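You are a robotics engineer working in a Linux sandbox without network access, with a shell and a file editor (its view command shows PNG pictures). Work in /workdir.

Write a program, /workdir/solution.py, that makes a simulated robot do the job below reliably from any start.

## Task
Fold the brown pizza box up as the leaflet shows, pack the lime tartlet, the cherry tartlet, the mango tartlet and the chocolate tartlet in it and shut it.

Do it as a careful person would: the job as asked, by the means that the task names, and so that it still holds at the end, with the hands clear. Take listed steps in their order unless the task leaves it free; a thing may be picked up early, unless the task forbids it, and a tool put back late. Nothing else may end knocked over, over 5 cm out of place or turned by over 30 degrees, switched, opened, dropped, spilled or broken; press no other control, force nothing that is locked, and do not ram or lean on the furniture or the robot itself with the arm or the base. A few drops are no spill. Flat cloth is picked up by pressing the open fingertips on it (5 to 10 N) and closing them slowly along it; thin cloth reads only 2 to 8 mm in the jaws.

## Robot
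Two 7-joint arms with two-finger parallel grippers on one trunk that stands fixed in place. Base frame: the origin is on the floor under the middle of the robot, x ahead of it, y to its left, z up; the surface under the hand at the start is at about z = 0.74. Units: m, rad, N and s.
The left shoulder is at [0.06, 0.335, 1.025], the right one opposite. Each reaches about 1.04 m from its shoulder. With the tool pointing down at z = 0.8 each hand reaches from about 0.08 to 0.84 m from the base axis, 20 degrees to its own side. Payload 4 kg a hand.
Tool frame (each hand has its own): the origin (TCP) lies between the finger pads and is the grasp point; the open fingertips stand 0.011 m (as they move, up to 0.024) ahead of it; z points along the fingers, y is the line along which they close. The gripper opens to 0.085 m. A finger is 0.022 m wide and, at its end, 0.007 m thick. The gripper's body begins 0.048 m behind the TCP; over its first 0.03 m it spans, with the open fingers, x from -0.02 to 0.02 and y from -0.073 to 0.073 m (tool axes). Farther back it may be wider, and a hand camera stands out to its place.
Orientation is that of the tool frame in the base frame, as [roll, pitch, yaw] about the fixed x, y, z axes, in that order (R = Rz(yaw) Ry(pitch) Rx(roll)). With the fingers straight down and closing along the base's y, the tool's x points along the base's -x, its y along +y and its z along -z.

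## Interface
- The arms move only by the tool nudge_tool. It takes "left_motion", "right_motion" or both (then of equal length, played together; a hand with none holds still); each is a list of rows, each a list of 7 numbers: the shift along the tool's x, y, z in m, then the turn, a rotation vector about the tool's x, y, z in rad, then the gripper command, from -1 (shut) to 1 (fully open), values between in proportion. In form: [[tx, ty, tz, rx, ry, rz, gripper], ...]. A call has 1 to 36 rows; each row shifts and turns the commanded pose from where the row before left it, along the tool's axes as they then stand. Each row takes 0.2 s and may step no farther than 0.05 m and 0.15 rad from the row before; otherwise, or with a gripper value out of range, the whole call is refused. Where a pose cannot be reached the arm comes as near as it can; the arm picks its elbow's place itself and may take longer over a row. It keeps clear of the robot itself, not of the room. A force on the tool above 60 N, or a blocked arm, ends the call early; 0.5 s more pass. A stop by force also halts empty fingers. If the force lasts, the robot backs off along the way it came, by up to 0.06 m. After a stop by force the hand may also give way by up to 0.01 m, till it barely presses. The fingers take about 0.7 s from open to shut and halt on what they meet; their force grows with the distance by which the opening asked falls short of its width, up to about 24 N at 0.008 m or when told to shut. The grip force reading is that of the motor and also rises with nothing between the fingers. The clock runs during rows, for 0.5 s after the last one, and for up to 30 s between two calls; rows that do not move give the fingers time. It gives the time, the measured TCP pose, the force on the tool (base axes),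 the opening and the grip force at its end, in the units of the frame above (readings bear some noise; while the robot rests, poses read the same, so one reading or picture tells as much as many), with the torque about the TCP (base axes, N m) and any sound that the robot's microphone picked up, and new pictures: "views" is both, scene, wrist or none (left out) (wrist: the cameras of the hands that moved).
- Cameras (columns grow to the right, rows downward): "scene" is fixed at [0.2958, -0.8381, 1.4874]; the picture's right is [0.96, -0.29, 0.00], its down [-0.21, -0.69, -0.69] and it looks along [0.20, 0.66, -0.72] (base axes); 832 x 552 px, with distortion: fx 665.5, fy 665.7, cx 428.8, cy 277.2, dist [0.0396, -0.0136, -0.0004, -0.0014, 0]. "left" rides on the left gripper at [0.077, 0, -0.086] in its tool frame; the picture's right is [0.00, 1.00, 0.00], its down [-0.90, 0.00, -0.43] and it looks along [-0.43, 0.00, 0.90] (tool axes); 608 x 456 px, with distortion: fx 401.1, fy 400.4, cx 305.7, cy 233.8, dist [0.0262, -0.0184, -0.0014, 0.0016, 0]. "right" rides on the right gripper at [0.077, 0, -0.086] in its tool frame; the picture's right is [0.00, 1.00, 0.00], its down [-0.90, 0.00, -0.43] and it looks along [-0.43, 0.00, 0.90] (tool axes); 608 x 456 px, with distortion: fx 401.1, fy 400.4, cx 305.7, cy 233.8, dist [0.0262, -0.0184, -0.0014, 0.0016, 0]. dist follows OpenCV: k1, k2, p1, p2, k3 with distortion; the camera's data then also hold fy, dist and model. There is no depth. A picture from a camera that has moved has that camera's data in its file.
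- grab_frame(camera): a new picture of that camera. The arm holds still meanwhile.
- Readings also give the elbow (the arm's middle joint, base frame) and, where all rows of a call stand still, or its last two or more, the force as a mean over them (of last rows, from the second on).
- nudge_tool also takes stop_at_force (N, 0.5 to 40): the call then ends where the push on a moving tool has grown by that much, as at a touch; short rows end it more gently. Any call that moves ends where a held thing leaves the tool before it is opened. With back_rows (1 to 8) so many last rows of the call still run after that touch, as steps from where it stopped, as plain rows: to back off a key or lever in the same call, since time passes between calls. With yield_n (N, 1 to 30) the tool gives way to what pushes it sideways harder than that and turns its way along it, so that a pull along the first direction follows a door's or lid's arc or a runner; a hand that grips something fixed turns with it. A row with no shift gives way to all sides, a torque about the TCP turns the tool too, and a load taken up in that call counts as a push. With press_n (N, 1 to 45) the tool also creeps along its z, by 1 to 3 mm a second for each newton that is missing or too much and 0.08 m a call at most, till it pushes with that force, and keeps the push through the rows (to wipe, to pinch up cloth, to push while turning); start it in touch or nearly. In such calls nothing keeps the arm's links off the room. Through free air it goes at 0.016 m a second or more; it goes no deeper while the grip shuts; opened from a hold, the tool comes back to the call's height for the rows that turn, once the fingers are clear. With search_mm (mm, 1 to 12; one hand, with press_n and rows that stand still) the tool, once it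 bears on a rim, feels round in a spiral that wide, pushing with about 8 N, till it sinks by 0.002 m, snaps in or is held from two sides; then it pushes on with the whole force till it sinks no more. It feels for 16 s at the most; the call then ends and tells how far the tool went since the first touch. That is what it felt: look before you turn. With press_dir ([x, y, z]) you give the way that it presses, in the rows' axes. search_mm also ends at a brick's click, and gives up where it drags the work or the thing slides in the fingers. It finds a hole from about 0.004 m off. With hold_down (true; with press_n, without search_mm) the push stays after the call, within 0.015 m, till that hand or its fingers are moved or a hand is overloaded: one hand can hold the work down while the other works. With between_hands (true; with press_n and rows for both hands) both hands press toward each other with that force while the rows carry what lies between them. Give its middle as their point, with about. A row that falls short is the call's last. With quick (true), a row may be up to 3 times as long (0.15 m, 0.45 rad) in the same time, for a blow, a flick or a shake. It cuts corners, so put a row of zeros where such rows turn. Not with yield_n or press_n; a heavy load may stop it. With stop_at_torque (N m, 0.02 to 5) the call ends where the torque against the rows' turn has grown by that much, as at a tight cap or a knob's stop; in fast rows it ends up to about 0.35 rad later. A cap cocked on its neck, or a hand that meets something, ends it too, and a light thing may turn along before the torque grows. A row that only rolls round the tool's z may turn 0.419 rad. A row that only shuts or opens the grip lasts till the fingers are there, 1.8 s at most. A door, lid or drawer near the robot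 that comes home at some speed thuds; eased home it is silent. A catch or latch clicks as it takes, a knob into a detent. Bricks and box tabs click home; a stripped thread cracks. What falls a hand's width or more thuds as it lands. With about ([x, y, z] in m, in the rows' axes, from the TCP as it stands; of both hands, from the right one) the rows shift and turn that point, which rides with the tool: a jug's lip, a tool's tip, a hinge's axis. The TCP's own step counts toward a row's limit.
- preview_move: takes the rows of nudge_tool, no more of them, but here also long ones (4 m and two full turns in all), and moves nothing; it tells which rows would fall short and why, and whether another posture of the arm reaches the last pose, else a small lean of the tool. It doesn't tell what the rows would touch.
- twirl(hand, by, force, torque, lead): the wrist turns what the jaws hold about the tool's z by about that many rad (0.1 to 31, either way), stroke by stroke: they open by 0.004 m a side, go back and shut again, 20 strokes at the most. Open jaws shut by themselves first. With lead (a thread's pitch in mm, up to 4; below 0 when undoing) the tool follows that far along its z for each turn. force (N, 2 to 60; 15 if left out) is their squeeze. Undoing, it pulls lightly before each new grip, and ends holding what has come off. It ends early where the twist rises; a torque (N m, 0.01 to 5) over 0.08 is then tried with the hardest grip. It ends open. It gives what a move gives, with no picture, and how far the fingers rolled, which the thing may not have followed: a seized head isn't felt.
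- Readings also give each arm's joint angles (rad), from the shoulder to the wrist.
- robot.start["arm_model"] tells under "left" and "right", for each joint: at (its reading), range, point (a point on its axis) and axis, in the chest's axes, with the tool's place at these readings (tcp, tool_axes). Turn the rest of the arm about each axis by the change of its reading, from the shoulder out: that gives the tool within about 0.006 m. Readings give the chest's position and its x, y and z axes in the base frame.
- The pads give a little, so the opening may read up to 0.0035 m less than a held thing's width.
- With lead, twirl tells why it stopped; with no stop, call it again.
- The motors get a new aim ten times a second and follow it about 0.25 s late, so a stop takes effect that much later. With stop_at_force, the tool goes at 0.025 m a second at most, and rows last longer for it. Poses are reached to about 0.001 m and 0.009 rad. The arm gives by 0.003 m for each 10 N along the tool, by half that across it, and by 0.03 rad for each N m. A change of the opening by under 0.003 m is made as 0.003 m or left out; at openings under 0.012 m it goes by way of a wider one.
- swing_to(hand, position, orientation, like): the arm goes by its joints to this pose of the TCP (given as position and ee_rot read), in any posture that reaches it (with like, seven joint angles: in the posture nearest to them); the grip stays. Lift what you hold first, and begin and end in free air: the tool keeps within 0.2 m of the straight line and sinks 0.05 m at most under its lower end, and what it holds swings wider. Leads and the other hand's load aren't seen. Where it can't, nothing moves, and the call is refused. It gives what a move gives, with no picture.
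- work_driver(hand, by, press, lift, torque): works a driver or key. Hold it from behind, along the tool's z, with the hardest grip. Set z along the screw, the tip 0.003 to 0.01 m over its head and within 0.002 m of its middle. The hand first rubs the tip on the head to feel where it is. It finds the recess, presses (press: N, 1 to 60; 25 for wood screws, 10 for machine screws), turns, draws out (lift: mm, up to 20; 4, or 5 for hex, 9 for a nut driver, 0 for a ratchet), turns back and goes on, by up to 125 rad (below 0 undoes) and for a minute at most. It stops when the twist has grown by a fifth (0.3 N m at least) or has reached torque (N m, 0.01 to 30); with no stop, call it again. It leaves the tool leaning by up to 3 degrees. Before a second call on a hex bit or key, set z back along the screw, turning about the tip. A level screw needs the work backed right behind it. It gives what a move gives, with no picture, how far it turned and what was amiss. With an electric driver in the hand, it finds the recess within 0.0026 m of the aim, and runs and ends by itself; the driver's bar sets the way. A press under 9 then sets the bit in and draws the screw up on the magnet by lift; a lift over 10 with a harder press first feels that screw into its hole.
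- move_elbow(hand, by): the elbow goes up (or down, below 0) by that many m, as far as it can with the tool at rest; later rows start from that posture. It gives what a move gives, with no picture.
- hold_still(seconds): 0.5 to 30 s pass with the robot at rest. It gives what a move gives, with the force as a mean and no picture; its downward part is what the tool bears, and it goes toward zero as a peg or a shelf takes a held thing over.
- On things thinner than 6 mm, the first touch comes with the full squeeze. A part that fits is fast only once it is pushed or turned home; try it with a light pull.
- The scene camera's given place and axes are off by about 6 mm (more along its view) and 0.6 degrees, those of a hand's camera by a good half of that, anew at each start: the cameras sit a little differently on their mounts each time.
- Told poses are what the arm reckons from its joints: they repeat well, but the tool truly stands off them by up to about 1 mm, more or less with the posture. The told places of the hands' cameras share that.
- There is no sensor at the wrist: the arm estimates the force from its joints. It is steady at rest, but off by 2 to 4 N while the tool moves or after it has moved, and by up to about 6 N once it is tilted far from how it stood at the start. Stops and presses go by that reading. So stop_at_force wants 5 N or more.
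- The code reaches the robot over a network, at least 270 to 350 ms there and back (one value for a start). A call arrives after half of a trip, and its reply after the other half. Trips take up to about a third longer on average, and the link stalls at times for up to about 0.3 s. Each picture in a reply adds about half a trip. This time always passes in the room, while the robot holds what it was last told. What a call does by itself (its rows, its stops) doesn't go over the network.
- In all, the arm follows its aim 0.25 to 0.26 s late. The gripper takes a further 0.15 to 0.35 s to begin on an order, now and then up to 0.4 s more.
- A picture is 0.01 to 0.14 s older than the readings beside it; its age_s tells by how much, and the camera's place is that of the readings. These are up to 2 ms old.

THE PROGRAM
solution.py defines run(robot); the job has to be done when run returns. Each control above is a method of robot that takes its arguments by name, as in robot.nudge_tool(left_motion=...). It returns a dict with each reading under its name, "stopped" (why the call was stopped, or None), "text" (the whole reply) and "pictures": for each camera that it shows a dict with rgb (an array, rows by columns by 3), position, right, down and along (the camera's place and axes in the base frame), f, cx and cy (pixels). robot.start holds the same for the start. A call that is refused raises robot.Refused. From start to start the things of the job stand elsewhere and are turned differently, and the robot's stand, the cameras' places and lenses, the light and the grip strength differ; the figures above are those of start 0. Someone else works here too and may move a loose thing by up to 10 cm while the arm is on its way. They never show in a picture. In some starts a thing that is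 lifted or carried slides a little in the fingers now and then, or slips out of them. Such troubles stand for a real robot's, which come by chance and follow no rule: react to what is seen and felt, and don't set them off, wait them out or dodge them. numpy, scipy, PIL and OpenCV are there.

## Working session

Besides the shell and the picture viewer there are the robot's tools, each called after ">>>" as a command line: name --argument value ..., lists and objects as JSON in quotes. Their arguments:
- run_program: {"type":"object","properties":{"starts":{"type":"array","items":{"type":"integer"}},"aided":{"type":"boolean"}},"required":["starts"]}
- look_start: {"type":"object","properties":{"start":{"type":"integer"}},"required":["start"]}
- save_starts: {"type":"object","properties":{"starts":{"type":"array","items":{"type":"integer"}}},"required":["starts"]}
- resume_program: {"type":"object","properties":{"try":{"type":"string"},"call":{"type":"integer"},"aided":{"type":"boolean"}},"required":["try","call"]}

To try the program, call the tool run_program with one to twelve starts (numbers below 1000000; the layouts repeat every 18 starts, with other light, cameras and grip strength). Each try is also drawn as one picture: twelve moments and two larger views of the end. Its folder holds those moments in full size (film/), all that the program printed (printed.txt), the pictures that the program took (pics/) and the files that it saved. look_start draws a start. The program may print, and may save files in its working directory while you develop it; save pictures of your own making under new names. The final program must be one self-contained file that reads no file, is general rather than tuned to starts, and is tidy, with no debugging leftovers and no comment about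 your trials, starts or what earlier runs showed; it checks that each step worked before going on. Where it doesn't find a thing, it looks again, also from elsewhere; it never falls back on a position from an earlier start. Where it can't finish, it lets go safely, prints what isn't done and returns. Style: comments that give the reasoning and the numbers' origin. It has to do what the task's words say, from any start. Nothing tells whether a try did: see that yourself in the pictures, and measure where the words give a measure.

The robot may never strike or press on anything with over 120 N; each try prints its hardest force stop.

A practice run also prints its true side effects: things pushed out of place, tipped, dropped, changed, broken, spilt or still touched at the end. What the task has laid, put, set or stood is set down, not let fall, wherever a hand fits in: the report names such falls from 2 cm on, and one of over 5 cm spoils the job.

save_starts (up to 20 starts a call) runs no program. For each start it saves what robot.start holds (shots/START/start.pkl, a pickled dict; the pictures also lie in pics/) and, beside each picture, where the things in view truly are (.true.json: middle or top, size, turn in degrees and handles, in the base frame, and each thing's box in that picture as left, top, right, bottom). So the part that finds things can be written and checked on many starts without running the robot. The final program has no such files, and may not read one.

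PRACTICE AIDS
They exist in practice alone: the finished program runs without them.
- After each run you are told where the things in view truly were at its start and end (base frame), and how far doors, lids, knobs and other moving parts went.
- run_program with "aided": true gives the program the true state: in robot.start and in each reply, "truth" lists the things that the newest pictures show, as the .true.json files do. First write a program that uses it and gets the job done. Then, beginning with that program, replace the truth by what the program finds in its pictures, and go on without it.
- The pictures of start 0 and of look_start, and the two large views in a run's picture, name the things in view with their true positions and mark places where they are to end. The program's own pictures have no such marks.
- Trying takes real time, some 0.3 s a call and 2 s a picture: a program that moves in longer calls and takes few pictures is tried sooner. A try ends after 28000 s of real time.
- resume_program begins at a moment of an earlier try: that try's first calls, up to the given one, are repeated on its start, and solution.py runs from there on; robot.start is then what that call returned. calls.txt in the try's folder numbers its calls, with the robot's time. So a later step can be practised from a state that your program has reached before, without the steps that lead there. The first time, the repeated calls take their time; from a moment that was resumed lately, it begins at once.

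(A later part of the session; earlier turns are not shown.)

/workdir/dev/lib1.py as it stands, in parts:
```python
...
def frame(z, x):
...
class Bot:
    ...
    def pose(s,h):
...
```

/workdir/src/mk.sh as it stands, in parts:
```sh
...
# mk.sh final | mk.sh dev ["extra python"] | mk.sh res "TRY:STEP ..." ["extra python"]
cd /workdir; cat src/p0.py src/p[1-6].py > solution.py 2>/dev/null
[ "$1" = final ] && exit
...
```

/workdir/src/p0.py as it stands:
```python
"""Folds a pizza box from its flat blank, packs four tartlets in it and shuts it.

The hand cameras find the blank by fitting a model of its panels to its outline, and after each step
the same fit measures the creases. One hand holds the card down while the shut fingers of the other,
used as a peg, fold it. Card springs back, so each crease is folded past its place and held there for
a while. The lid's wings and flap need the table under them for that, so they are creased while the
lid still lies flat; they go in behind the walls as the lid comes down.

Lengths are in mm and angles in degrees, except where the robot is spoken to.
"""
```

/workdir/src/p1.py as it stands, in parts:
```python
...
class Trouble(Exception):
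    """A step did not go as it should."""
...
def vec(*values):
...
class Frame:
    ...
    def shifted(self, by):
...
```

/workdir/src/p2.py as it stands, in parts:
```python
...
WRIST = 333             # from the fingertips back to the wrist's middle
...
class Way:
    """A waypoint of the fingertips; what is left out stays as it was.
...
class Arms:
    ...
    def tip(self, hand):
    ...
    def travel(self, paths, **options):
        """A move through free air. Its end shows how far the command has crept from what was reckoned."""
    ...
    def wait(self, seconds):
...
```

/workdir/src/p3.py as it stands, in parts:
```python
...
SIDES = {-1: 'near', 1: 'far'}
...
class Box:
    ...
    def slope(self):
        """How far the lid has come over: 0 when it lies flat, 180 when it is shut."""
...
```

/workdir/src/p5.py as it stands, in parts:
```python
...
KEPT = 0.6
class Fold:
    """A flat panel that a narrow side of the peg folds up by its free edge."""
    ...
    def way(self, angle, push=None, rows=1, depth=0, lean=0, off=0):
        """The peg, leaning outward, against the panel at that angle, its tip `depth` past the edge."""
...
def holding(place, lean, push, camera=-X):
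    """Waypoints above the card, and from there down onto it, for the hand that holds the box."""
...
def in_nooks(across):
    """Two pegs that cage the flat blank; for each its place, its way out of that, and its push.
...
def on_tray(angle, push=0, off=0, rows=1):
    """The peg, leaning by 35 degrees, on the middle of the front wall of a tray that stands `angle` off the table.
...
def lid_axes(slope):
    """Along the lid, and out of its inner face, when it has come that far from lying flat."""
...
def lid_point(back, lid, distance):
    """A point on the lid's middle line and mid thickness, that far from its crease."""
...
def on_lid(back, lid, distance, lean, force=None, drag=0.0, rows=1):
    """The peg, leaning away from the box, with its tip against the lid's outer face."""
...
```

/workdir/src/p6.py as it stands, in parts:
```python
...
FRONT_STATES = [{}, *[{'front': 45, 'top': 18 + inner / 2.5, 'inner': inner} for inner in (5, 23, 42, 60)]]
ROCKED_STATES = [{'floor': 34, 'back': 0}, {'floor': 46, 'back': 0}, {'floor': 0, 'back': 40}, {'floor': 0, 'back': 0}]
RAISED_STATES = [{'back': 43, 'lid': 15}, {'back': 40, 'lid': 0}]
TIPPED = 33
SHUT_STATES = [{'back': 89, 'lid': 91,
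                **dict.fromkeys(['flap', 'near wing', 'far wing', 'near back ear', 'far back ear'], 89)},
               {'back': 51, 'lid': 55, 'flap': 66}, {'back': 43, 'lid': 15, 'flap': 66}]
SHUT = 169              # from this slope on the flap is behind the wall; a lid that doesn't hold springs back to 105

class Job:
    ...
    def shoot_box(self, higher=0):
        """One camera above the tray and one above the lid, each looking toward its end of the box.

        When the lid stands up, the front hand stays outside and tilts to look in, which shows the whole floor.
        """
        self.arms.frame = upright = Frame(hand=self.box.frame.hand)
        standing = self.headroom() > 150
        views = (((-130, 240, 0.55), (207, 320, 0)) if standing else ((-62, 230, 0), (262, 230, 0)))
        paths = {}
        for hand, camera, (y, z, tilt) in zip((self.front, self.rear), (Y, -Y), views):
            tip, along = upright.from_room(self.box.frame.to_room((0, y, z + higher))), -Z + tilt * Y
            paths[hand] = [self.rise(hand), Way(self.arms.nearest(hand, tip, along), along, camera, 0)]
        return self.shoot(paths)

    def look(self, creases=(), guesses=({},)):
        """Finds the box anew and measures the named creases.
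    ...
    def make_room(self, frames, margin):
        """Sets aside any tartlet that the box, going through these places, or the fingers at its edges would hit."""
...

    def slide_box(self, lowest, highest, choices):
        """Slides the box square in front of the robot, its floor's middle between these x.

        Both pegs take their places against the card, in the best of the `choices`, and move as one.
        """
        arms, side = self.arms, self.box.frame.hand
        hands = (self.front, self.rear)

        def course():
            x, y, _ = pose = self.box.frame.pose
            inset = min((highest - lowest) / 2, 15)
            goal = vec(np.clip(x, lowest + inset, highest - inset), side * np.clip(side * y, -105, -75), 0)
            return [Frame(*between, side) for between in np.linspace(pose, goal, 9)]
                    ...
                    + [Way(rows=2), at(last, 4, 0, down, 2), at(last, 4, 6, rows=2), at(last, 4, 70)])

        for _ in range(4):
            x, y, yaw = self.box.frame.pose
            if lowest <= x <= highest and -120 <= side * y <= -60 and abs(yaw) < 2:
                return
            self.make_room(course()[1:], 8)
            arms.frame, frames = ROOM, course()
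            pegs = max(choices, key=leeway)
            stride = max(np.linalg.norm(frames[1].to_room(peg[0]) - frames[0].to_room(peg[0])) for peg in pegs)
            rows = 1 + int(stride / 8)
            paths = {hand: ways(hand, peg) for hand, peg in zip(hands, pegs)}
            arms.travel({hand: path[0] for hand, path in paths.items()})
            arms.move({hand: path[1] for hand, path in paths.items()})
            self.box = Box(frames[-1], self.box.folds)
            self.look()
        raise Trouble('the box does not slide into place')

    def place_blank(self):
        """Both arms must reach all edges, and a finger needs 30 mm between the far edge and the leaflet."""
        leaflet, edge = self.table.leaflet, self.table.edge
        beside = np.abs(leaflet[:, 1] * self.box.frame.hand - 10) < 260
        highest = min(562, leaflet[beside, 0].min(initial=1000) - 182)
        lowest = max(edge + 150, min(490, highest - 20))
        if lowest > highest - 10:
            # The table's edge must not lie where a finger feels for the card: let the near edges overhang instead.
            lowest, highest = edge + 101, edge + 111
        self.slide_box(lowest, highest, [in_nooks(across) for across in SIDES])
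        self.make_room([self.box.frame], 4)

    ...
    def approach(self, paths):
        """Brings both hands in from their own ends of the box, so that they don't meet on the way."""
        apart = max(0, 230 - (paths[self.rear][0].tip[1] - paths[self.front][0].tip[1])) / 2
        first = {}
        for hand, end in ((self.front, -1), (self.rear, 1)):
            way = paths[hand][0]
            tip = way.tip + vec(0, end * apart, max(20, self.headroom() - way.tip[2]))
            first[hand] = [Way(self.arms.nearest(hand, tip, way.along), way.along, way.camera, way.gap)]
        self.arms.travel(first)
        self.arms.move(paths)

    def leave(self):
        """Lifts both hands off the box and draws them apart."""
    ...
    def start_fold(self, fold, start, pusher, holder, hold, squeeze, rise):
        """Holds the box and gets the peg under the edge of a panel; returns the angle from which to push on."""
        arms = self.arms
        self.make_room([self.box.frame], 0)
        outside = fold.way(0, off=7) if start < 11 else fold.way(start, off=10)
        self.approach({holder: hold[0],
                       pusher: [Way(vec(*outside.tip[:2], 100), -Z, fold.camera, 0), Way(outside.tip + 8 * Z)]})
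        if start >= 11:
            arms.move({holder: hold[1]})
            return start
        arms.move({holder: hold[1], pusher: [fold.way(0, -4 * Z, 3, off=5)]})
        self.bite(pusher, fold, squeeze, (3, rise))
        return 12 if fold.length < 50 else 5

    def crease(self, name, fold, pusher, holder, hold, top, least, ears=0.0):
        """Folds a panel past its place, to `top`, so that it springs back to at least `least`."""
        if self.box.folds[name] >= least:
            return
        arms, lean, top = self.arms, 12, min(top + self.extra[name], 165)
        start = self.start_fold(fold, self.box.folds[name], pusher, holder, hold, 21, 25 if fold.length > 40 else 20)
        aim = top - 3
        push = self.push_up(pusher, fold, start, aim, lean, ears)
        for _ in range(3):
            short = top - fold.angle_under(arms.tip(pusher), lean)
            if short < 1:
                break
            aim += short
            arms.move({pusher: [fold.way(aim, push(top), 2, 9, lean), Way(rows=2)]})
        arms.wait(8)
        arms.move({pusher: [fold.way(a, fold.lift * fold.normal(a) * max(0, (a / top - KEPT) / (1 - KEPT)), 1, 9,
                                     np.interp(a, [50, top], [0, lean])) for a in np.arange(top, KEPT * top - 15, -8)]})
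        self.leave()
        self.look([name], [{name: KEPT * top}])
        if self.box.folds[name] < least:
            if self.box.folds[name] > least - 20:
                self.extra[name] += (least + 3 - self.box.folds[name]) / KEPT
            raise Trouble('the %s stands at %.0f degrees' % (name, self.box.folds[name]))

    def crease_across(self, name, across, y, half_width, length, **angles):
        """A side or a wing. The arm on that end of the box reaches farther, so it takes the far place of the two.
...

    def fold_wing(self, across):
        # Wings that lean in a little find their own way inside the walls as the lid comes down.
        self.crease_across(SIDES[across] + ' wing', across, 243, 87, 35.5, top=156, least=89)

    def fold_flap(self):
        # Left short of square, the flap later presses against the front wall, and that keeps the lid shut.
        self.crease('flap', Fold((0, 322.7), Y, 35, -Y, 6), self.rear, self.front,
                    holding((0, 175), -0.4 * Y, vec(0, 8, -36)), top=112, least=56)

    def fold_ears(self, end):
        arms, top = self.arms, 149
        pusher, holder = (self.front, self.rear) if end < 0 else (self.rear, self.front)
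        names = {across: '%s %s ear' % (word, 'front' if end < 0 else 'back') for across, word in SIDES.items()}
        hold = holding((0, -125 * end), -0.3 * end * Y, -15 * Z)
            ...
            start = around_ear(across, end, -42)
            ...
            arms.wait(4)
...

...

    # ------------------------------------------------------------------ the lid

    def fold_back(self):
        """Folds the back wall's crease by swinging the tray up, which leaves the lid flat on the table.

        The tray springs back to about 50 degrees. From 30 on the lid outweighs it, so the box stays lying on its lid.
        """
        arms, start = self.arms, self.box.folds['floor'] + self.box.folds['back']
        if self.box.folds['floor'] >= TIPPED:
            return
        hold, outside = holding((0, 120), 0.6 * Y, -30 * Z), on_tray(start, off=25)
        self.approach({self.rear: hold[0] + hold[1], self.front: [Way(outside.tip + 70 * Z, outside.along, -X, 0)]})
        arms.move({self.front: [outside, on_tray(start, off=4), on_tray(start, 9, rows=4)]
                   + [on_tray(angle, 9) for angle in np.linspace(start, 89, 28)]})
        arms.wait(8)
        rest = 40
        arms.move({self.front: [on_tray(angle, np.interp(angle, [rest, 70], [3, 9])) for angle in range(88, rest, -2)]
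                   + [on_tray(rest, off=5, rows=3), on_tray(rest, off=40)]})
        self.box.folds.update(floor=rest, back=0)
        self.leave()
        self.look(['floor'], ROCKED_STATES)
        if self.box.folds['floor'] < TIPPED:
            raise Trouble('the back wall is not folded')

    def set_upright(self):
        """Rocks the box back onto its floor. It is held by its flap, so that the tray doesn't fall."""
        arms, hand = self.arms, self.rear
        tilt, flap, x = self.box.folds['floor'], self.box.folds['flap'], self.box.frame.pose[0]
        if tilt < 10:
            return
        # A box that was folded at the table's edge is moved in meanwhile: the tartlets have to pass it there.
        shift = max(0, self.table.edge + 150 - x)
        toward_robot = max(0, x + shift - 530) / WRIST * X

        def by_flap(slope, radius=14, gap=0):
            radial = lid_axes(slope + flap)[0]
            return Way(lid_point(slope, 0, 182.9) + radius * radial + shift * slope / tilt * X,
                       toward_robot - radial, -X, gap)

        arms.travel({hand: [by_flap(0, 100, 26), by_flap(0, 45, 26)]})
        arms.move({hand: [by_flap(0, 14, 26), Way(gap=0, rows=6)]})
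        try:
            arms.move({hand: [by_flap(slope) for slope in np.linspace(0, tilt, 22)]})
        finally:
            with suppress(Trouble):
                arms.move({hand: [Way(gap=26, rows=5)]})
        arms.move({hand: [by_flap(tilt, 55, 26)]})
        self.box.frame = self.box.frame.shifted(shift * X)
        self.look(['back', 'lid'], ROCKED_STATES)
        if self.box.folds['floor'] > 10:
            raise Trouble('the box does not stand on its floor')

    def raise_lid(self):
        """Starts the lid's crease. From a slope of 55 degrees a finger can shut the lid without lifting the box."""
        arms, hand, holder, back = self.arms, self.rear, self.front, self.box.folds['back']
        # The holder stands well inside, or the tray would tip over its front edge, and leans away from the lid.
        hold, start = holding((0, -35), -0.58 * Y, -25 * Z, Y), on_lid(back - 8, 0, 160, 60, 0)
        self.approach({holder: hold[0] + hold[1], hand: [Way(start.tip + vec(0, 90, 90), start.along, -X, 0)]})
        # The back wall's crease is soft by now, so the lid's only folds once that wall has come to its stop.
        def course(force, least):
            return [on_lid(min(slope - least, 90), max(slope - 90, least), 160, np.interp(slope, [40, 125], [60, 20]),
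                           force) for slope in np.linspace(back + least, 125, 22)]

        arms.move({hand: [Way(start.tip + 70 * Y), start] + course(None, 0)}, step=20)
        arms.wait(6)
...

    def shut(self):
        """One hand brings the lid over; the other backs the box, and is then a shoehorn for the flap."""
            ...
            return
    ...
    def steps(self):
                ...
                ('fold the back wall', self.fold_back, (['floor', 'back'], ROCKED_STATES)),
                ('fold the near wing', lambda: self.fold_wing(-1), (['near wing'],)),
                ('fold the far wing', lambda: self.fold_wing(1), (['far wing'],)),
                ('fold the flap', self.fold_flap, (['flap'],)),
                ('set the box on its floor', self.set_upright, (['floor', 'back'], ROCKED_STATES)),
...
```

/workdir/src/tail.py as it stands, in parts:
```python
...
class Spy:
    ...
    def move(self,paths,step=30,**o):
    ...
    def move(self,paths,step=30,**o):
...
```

```bash
cd /workdir; python3 - <<'P'
def sub(f,a,b):
    s=open(f).read(); assert s.count(a)==1,(f,a,s.count(a)); open(f,'w').write(s.replace(a,b))
f='src/p6.py'
sub(f,"""        hold, outside = holding((0, 120), 0.6 * Y, -30 * Z), on_tray(start, off=25)
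""","""        self.make_room([self.box.frame], 0)
        hold, outside = holding((0, 120), 0.6 * Y, -30 * Z), on_tray(start, off=25)
""")
sub(f,"""np.linspace(start, 89, 28)]})
        arms.wait(8)
        rest = 40
""","""np.linspace(start, 90, 28)]})
        arms.wait(15)
        rest = 38
""")
sub(f,"TIPPED = 33\n","TIPPED = 31\n")
sub(f,"""        self.look([name], [{name: KEPT * top}])
""","""        # A tray that stands up sinks a little as time goes by, so it is measured too.
        self.look([name, 'floor'] if self.box.folds['floor'] > 10 else [name], [{name: KEPT * top}])
""")
sub(f,"""        # Wings that lean in a little find""","""        self.fold_back()        # only acts if the box no longer lies safely on its lid
        # Wings that lean in a little find""")
sub(f,"""        # Left short of square, the flap""","""        self.fold_back()
        # Left short of square, the flap""")
sub(f,"(['near wing'],)","(['floor', 'near wing'], ROCKED_STATES)")
sub(f,"(['far wing'],)","(['floor', 'far wing'], ROCKED_STATES)")
sub(f,"(['flap'],)","(['floor', 'flap'], ROCKED_STATES)")
P
src/mk.sh res "085_start37:7" "TRIES=1; trace('raise_lid')"
```

```text
085_start37 step 7 call 78 time 293.0
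```

>>> resume_program --try "085_start37" --call 78 --aided true

```text
start 37: the program ran to its end; ended at 785 s after 137 calls; force stops 0; side effects: none; picture: runs/088_start37/film.png
truly, at the start (base frame, m): brown pizza box middle [0.507, -0.097, 0.741], turned 6.0 degrees; lime tartlet middle [0.431, 0.328, 0.755], turned 153.0 degrees; brown pizza box inside top [0.507, -0.095, 0.743], turned 6.0 degrees; cherry tartlet middle [0.34, -0.35, 0.755], turned 63.0 degrees; mango tartlet middle [0.617, 0.35, 0.755], turned -73.0 degrees; chocolate tartlet middle [0.653, -0.421, 0.755], turned 80.0 degrees; brown pizza box lid middle [0.483, 0.133, 0.741], turned to 0.0 degrees (shut 90.0, open 0.0); brown pizza box lid flap middle [0.472, 0.241, 0.741], turned to 0.0 degrees (shut 90.0, open 0.0); brown pizza box right lid wing middle [0.586, 0.147, 0.741], turned to 0.0 degrees (shut 90.0, open 0.0); brown pizza box left lid wing middle [0.38, 0.125, 0.741], turned to 0.0 degrees (shut 90.0, open 0.0); brown pizza box back wall middle [0.495, 0.021, 0.741], turned to -0.0 degrees (shut 90.0, open 0.0); brown pizza box right back ear middle [0.607, 0.032, 0.741], turned to 0.0 degrees (shut 90.0, open 0.0); brown pizza box left back ear middle [0.383, 0.008, 0.741], turned to 0.0 degrees (shut 90.0, open 0.0); brown pizza box inner wall middle [0.525, -0.264, 0.741], turned to 0.0 degrees (shut 90.0, open 0.0); brown pizza box wall top middle [0.522, -0.239, 0.741], turned to 0.0 degrees (shut 90.0, open 0.0); brown pizza box left front ear middle [0.407, -0.228, 0.741], turned to -0.0 degrees (shut 90.0, open 0.0)
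truly, at the end (base frame, m): brown pizza box middle [0.505, -0.094, 0.741], turned 2.0 degrees; brown pizza box inside top [0.504, -0.092, 0.743], turned 2.0 degrees; brown pizza box wall top middle [0.508, -0.187, 0.784], turned to 90.8 degrees (shut 90.0, open 0.0); brown pizza box front wall middle [0.508, -0.191, 0.763], turned to 89.3 degrees (shut 90.0, open 0.0); brown pizza box lid flap middle [0.508, -0.179, 0.765], turned to 85.8 degrees (shut 90.0, open 0.0); brown pizza box inner wall middle [0.508, -0.184, 0.763], turned to 88.2 degrees (shut 90.0, open 0.0); brown pizza box lid middle [0.504, -0.087, 0.783], turned to 93.7 degrees (shut 90.0, open 0.0); brown pizza box left lid wing middle [0.419, -0.093, 0.766], turned to 94.8 degrees (shut 90.0, open 0.0); brown pizza box right lid wing middle [0.59, -0.087, 0.766], turned to 94.2 degrees (shut 90.0, open 0.0); brown pizza box left side middle [0.413, -0.097, 0.763], turned to 89.6 degrees (shut 90.0, open 0.0); brown pizza box right side middle [0.596, -0.091, 0.763], turned to 89.4 degrees (shut 90.0, open 0.0); brown pizza box back wall middle [0.501, 0.004, 0.763], turned to 87.1 degrees (shut 90.0, open 0.0); box leaflet middle [0.819, -0.1, 0.873], turned -81.0 degrees
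truly, parts that move: brown pizza box lid turns from 90 (shut) to 0 (open) degrees: 0 at the start, -1.4 to 93.7 on the way, 93.7 at the end; brown pizza box lid flap turns from 90 (shut) to 0 (open) degrees: 0 at the start, 0 to 113.6 on the way, 85.8 at the end; brown pizza box right lid wing turns from 90 (shut) to 0 (open) degrees: 0 at the start, 0 to 158.3 on the way, 94.2 at the end; brown pizza box left lid wing turns from 90 (shut) to 0 (open) degrees: 0 at the start, 0 to 159.1 on the way, 94.8 at the end; brown pizza box back wall turns from 90 (shut) to 0 (open) degrees: -0 at the start, -0 to 90.6 on the way, 87.1 at the end; brown pizza box right back ear turns from 90 (shut) to 0 (open) degrees: 0 at the start, 0 to 90 on the way, 89.3 at the end; brown pizza box left back ear turns from 90 (shut) to 0 (open) degrees: 0 at the start, 0 to 90 on the way, 89.3 at the end; brown pizza box inner wall turns from 90 (shut) to 0 (open) degrees: 0 at the start, 0 to 88.2 on the way, 88.2 at the end
[203] packed lime[39.8 38.7] mango[-33.1  39.2] cherry[ 35.3 -35.4] chocolate[-37.4 -36.7]
[215] finished
```

```bash
cd /workdir; grep -E "STEP|LOOK|refine|PEEK|fold_back|raise_lid|shut<|stopped|heard" runs/088_start37/log.txt | sed 's/np.float64//g; s/fw=8[0-9.]* iw=[0-9.]* //; s/ls=89.[0-9] //; s/rs=89.[0-9] //; s/[lr]be=[0-9.]* //g; s/wt=.*//' | cut -c1-200
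```

```text
[78] STEP 7 fold the back wall
[79] 297s approach<fold_back:1058 l[ -0.6 119.9 120.3] F[-0.9 -0.7 -0.9] r[   0.2 -130.2  113.3] F[-0.5  0.7 -1. ]
[80] 300s approach<fold_back:1059 l[  0.2 119.7   3.1] F[ -0.3  -0.7 -28.6] r[  -0.7 -128.6   94.3] F[-1.2  1.6 -2. ]
[81] 308s fold_back<attempt:1273 l[  0.2 119.8   3.1] F[ -0.2  -0.5 -28.8] r[ -0.8 119.6 198.1] F[-0.9  0.6 -4.5]
[82] 324s fold_back<attempt:1275 l[  0.2 119.7   3.1] F[ -0.3  -0.6 -28.7] r[ -0.9 119.6 198.2] F[-1.1  0.6 -4.6]
[83] 331s fold_back<attempt:1277 l[  0.2 119.8   3.1] F[ -0.3  -0.7 -29. ] r[  0.3 -75.6 165.1] F[-0.2  0.7 -0.9]
[84] 333s leave<fold_back:1069 l[  0.4 137.9 196.1] F[ 0.5 -0.5 -0.1] r[  0.5 -92.8 195.6] F[-0.6  0.7 -1.6]
[85]   refine 0.99 [500.9 -97.7   1.7] {'floor': (36.0)}
[85]   LOOK box[500.9 -97.7   1.7] err[ -0.1 -18.7] yaw2.0 floor=36.0/None bias2.4 | bw=37.8 
[85] STEP 8 fold the near wing
[101]   refine 0.99 [501.  -97.4   1.6] {'near wing': (93.7), 'floor': (35.2)}
[101]   LOOK box[501.  -97.4   1.6] err[  0.  -17.4] yaw2.0 near wing=93.7/95.1 floor=35.2/None bias2.4 | bw=37.1 llw=95.1 
[101] STEP 9 fold the far wing
[116]   refine 0.96 [500.8 -98.    1.7] {'far wing': (92.5), 'floor': (34.7)}
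[116]   LOOK box[500.8 -98.    1.7] err[ -0.2 -18. ] yaw2.0 far wing=92.5/94.5 floor=34.7/None bias2.4 | llw=95.1 rlw=94.5 
[116] STEP 10 fold the flap
[130]   refine 0.97 [501.  -98.4   1.7] {'flap': (66.3), 'floor': (34.4)}
[130]   LOOK box[501.  -98.4   1.7] err[ -0.  -17.4] yaw2.0 flap=66.3/None floor=34.4/None bias2.4 | llw=95.1 rlw=94.5 
[130] STEP 11 set the box on its floor
[136]   refine 0.97 [503.8 -97.6   2.2] {'back': (33.9), 'lid': (0.2)}
[136]   LOOK box[503.8 -97.6   2.2] err[-0.2 -1.6] yaw2.0 back=33.9/35.8 lid=0.2/-1.4 bias2.4 | bw=35.8 llw=95.1 lf=66.1 rlw=94.4 
[136] STEP 12 raise the lid
[137] 529s approach<raise_lid:1058 l[ -0.4 376.  203.1] F[ 1.2  0.8 -0.7] r[ -0.  -35.3 202.3] F[-0.7  1.5 -1. ]
[138] 533s approach<raise_lid:1059 l[ -0.5 375.9 168.1] F[ 0.9  0.2 -1.3] r[ -0.3 -34.7   7.6] F[  0.7  -0.6 -28. ]
[139] 537s raise_lid<attempt:1324 l[  0.2 204.8 170. ] F[ 0.7 -0.7 -0.1] r[ -0.3 -34.7   7.6] F[  0.5  -0.7 -27.6]
[140]   PEEK L1324.0 bw=58.5 llw=95.0 lf=66.1 rlw=94.4 
[141] 540s raise_lid<attempt:1324 l[  0.5  78.  200.3] F[-0.  -1.  -0.8] r[ -0.2 -34.8   7.6] F[  0.3  -0.9 -27.5]
[142]   PEEK L1324.9 bw=90.6 llw=95.0 l=7.9 lf=66.1 rlw=94.4 
[143] 543s raise_lid<attempt:1324 l[  1.1  11.6 174.2] F[ 1.1 -1.9 -1.4] r[ -0.2 -34.8   7.6] F[  0.3  -0.3 -28. ]
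[144]   PEEK L1324.18 bw=90.6 llw=95.0 l=33.7 lf=66.1 rlw=94.4 
[145] 551s raise_lid<attempt:1325 l[  1.3  11.6 174.1] F[ 0.5 -1.8 -1.4] r[ -0.2 -34.9   7.6] F[  0.3  -0.3 -28. ]
[146] 553s raise_lid<attempt:1326 l[  1.1  95.1 200.4] F[-0.4 -0.2 -0.6] r[ -0.2 -34.9   7.6] F[  0.2   0.2 -28.6]
[147]   PEEK L1326.0 bw=73.8 llw=95.0 l=22.7 lf=66.1 rlw=94.4 
[148] 556s raise_lid<attempt:1326 l[  1.2 209.1 166. ] F[ 0.6 -0.7  0.8] r[ -0.2 -34.9   7.6] F[  0.1   0.1 -28.5]
[149]   PEEK L1326.9 llw=95.0 l=15.9 lf=66.1 rlw=94.4 
[150] 561s raise_lid<attempt:1326 l[ -0.5 385.7 218.3] F[ 1.1  0.3 -0.3] r[ -0.1 -34.9   7.6] F[  0.3  -0.1 -28.3]
[151]   PEEK L1326.18 bw=44.1 l=15.5 lf=66.1 
[152] 563s raise_lid<attempt:1328 l[  0.7 385.3 218.2] F[ 1.1  0.5 -0.3] r[ -0.1 -35.1 108.6] F[-0.9  0.7 -0.4]
[153]   PEEK L1328.0 bw=44.1 l=15.5 lf=66.1 
[154]   refine 0.99 [504.3 -98.1   2.1] {'back': (40.0), 'lid': (19.7)}
[154]   LOOK box[504.3 -98.1   2.1] err[-0.7 -2.1] yaw2.0 back=40.0/44.1 lid=19.7/15.5 bias2.4 | bw=44.1 llw=95.0 l=15.5 lf=66.1 rlw=94.4 
[154] STEP 13 pack the tartlets
[165]   refine 0.98 [503.9 -98.    2.2] {'back': (39.8), 'lid': (20.0)}
[165]   LOOK box[503.9 -98.    2.2] err[-1.1 -2. ] yaw2.0 back=39.8/44.1 lid=20.0/15.5 bias2.4 | bw=44.1 llw=95.0 l=15.5 lf=66.1 rlw=94.4 
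[171] 631s pick<pack_one:889 l[428.9 430.1 260.2] F[ 0.1  0.1 -0.3] r[ 398.8 -354.4    5.5] F[-1.4 -0.2 -1. ] g60.5/0.1 stopped in row 8 (right hand): the held thing left the tool; the commanded pose 
[179]   refine 0.97 [504.1 -98.3   2.2] {'back': (39.4), 'lid': (20.3)}
[179]   LOOK box[504.1 -98.3   2.2] err[-0.9 -2.3] yaw2.0 back=39.4/44.1 lid=20.3/15.5 bias2.4 | bw=44.1 llw=95.0 l=15.5 lf=66.1 rlw=94.4 
[184] 673s pick<pack_one:889 l[615.9 348.    6.7] F[-0.6 -2.  -1.7] g52.8/0.7 r[ 429.8 -429.7  260.2] F[-1.5 -0.9 -0.8] stopped in row 8 (left hand): the held thing left the tool; the commanded pose i
[192]   refine 0.98 [504.2 -98.4   2.1] {'back': (39.5), 'lid': (20.2)}
[192]   LOOK box[504.2 -98.4   2.1] err[-0.8 -2.4] yaw2.0 back=39.5/44.1 lid=20.2/15.5 bias2.4 | bw=44.1 llw=95.0 l=15.5 lf=66.1 rlw=94.4 
[203]   refine 0.99 [504.  -97.9   2.2] {'back': (39.8), 'lid': (19.9)}
[203]   LOOK box[504.  -97.9   2.2] err[-1.  -1.9] yaw2.0 back=39.8/44.1 lid=19.9/15.5 bias2.4 | bw=44.1 llw=95.0 l=15.5 lf=66.1 rlw=94.4 
[203] STEP 14 shut the lid
[206] 750s shut<attempt:1343 l[-1.9 80.2 81.1] F[-0.2 -2.2 -0.5] r[  -0.1 -105.8   28. ] F[-2.5  3.  -0.2]
[207] 754s shut<attempt:1347 l[-1.9 15.5 75.3] F[ 0.2 -0.9 -1.2] r[  -0.3 -105.3   28.2] F[-2.2  4.1 -1.2]
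[208] 759s shut<attempt:1351 l[-1.8 15.9 76.6] F[ 0.5 -2.  -3.2] r[ -1.  -94.3  45.8] F[  0.7   4.2 -11.3]
[209] 762s shut<attempt:1354 l[-1.9 12.2 56.6] F[  0.8  -4.7 -10. ] r[ -1.  -94.3  45.7] F[  0.3   4.3 -10.9]
[210] 766s shut<attempt:1358 l[-2.1 11.6 52.6] F[ 0.2 -0.6 -1.7] r[ -0.2 -65.3  48. ] F[-1.1  0.9 -0.3]
[211] 769s shut<attempt:1361 l[ -0.9 179.6 130.7] F[-0.3  0.1  0. ] r[ -0.2 -65.3  48. ] F[-1.1  0.9 -0.7]
[212] 774s shut<attempt:1362 l[ -0.7 179.6 130.4] F[-0.3 -0.2  0. ] r[ -0.2 -65.3  48. ] F[-1.2  0.7 -0.5]
[213] 776s shut<attempt:1363 l[ -0.7 179.6 130.4] F[-0.3  0.1 -0.1] r[ -0.7 -79.8 124.9] F[-1.1  1.3  0.1]
[214] 780s shut<attempt:1364 l[ -0.7 179.7 130.4] F[-0.4  0.  -0.1] r[ -0.5 -79.8 124.9] F[-1.1  1.1 -0.1]
[215]   refine 0.95 [504.1 -96.    2.2] {'lid': (91.0)}
[215]   LOOK box[504.1 -96.    2.2] err[-0.9 -2. ] yaw2.0 lid=91.0/93.7 bias2.4 | bw=87.1 llw=94.8 l=93.7 lf=85.8 rlw=94.2 
```

```bash
cd /workdir; python3 - <<'P'
def sub(f,a,b):
    s=open(f).read(); assert s.count(a)==1,(f,a,s.count(a)); open(f,'w').write(s.replace(a,b))
f='src/p6.py'
sub(f,"def slide_box(self, lowest, highest, choices):","def slide_blank(self, lowest, highest):")
sub(f,'''        """Slides the box square in front of the robot, its floor's middle between these x.

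        Both pegs take their places against the card, in the best of the `choices`, and move as one.
''','''        """Slides the blank square in front of the robot, its floor's middle between these x.

        Both pegs take their places against the card, on the better of its two diagonals, and move as one.
''')
sub(f,"pegs = max(choices, key=leeway)","pegs = max(map(in_nooks, SIDES), key=leeway)")
sub(f,"'the box does not slide into place'","'the blank does not slide into place'")
sub(f,"self.slide_box(lowest, highest, [in_nooks(across) for across in SIDES])","self.slide_blank(lowest, highest)")
sub(f,"""ROCKED_STATES = [{'floor': 34, 'back': 0}, {'floor': 46, 'back': 0}, {'floor': 0, 'back': 40}, {'floor': 0, 'back': 0}]
RAISED_STATES = [{'back': 43, 'lid': 15}, {'back': 40, 'lid': 0}]
TIPPED = 31
""","""ROCKED_STATES = [{'floor': 35, 'back': 0}, {'floor': 0, 'back': 35}, {'floor': 0, 'back': 0}]
RAISED_STATES = [{'floor': 0, 'back': 43, 'lid': 15}, {'floor': 0, 'back': 37, 'lid': 0}]
""")
sub(f,"""SHUT = 169   ""","""TIPPED = 31             # by the panels' areas, the flat lid outweighs a tray that stands up this far
SHUT = 169   """)
s=open(f).read()
a=s.index('    def fold_back(self):'); b=s.index('    def shut(self):')
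s=s[:a]+'''    def set_upright(self):
        """Rocks the box back onto its floor. It is held by its flap, so that the tray doesn't fall."""
        arms, hand = self.arms, self.rear
        tilt, flap, x = self.box.folds['floor'], self.box.folds['flap'], self.box.frame.pose[0]
        if tilt < 10:
            return
        # A box that was folded at the table's edge is moved in meanwhile, as the tartlets have to pass it there.
        # That is 49 mm at most, which keeps it within the room that was made for the flat blank.
        shift = max(0, self.table.edge + 150 - x)
        toward_robot = max(0, x + shift - 530) / WRIST * X

        def by_flap(slope, radius=14, gap=0):
            radial = lid_axes(slope + flap)[0]
            return Way(lid_point(slope, 0, 182.9) + radius * radial + shift * slope / tilt * X,
                       toward_robot - radial, -X, gap)

        arms.travel({hand: [by_flap(0, 100, 26), by_flap(0, 45, 26)]})
        try:
            arms.move({hand: [by_flap(0, 14, 26), Way(gap=0, rows=6)]})
            arms.move({hand: [by_flap(slope) for slope in np.linspace(0, tilt + 2, 22)]})
        finally:
            with suppress(Trouble):
                arms.move({hand: [Way(gap=26, rows=5)]})
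        arms.move({hand: [by_flap(tilt + 2, 55, 26)]})
        self.box.frame = self.box.frame.shifted(shift * X)
        self.look(['back', 'lid'], ROCKED_STATES)
        if self.box.folds['floor'] > 10:
            raise Trouble('the box does not stand on its floor')

    def raise_lid(self):
        """Starts the lid's crease while the floor is free to be held, so that the lid stays at about 60 degrees.

        From there a finger can shut it without lifting the box.
        """
        arms, hand, holder, back = self.arms, self.rear, self.front, self.box.folds['back']

        def course(lid, force):
            """The back wall's crease is soft by now, so the lid's only folds once that wall has come to its stop."""
            return [on_lid(min(slope - lid, 90), max(slope - 90, lid), 160, np.interp(slope, [40, 125], [60, 20]),
                           force) for slope in np.linspace(back + lid, 125, 22)]

        # The holder stands well inside, or the tray would tip over its front edge, and leans away from the lid.
        hold, start = holding((0, -35), -0.58 * Y, -25 * Z, Y), on_lid(back - 8, 0, 160, 60, 0)
        self.approach({holder: hold[0] + hold[1], hand: [Way(start.tip + vec(0, 90, 90), start.along, -X, 0)]})
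        arms.move({hand: [Way(start.tip + 70 * Y), start] + course(0, None)}, step=20)
        arms.wait(6)
        arms.move({hand: course(12, 0)[::-1] + [Way(start.tip + vec(0, 70, 30)), Way(start.tip + vec(0, 100, 140))]},
                  step=20)
        arms.move({holder: [Way(arms.tip(holder) + 3 * Z, rows=2), Way(arms.tip(holder) + 100 * Z)]})
        self.look(['back', 'lid'], RAISED_STATES)
        if self.box.slope() < 50:
            raise Trouble('the lid is not up')

'''+s[b:]
a=s.index('    def fold_wing(self, across):'); b=s.index('    def fold_ears(self, end):')
s=s[:a]+s[b:]
s=s.replace('''    # ------------------------------------------------------------------ the lid

''','''    def fold_back(self):
        """Folds the back wall's crease by swinging the tray up, which leaves the lid flat on the table.

        The tray springs back to 37 degrees, and the box stays lying on its lid. Should it come near to rocking
        back before the lid's edges are folded, this is done again.
        """
        arms, start, rest = self.arms, self.box.folds['floor'] + self.box.folds['back'], 38
        if self.box.folds['floor'] >= TIPPED:
            return
        self.make_room([self.box.frame], 0)
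        hold, outside = holding((0, 120), 0.6 * Y, -30 * Z), on_tray(start, off=25)
        self.approach({self.rear: hold[0] + hold[1], self.front: [Way(outside.tip + 70 * Z, outside.along, -X, 0)]})
        arms.move({self.front: [outside, on_tray(start, off=4), on_tray(start, 9, rows=4)]
                   + [on_tray(angle, 9) for angle in np.linspace(start, 90, 28)]})
        arms.wait(15)       # the walls stop this crease at square, so it gets all the set that time can give
        arms.move({self.front: [on_tray(angle, np.interp(angle, [rest, 70], [3, 9])) for angle in range(88, rest, -2)]
                   + [on_tray(rest, off=5, rows=3), on_tray(rest, off=40)]})
        self.box.folds.update(floor=rest, back=0)
        self.leave()
        self.look(['floor'], ROCKED_STATES)
        if self.box.folds['floor'] < TIPPED:
            raise Trouble('the back wall is not folded')

    # ------------------------------------------------------------------ the lid

    def fold_wing(self, across):
        self.fold_back()
        # Wings that lean in a little find their own way inside the walls as the lid comes down.
        self.crease_across(SIDES[across] + ' wing', across, 243, 87, 35.5, top=156, least=89)

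    def fold_flap(self):
        self.fold_back()
        # Left short of square, the flap later presses against the front wall, and that keeps the lid shut.
        self.crease('flap', Fold((0, 322.7), Y, 35, -Y, 6), self.rear, self.front,
                    holding((0, 175), -0.4 * Y, vec(0, 8, -36)), top=112, least=56)

''')
open(f,'w').write(s)
sub(f,'''        """Brings both hands in from their own ends of the box, so that they don't meet on the way."""''',
 '''        """Brings both hands in above the box, each from its own end, so that they don't meet on the way."""''')
sub(f,"When the lid stands up, the front hand stays outside and tilts to look in, which shows the whole floor.",
      "When either stands up, the front hand stays outside and tilts to look in, which shows the whole floor.")
open('src/p0.py','w').write('''"""Folds a pizza box from its flat blank, packs four tartlets in it and shuts it.

The creases are folded in the leaflet's order: sides, ears, front wall, back wall, the lid's wings and
flap, and last the lid. One hand holds the card down while the shut fingers of the other, used as a
peg, fold it. Card springs back, so each crease is folded past its place and held there for a while.
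The wings and the flap need the table under them for that, so the back wall is folded by swinging the
tray up, and the box lies on its lid until they are done.

The hand cameras find the blank by fitting a model of its panels to its outline, and after each step
the same fit measures the creases.

Lengths are in mm and angles in degrees, except where the robot is spoken to.
"""
''')
P
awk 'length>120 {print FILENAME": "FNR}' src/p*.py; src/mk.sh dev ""
```

```text
(no output)
```

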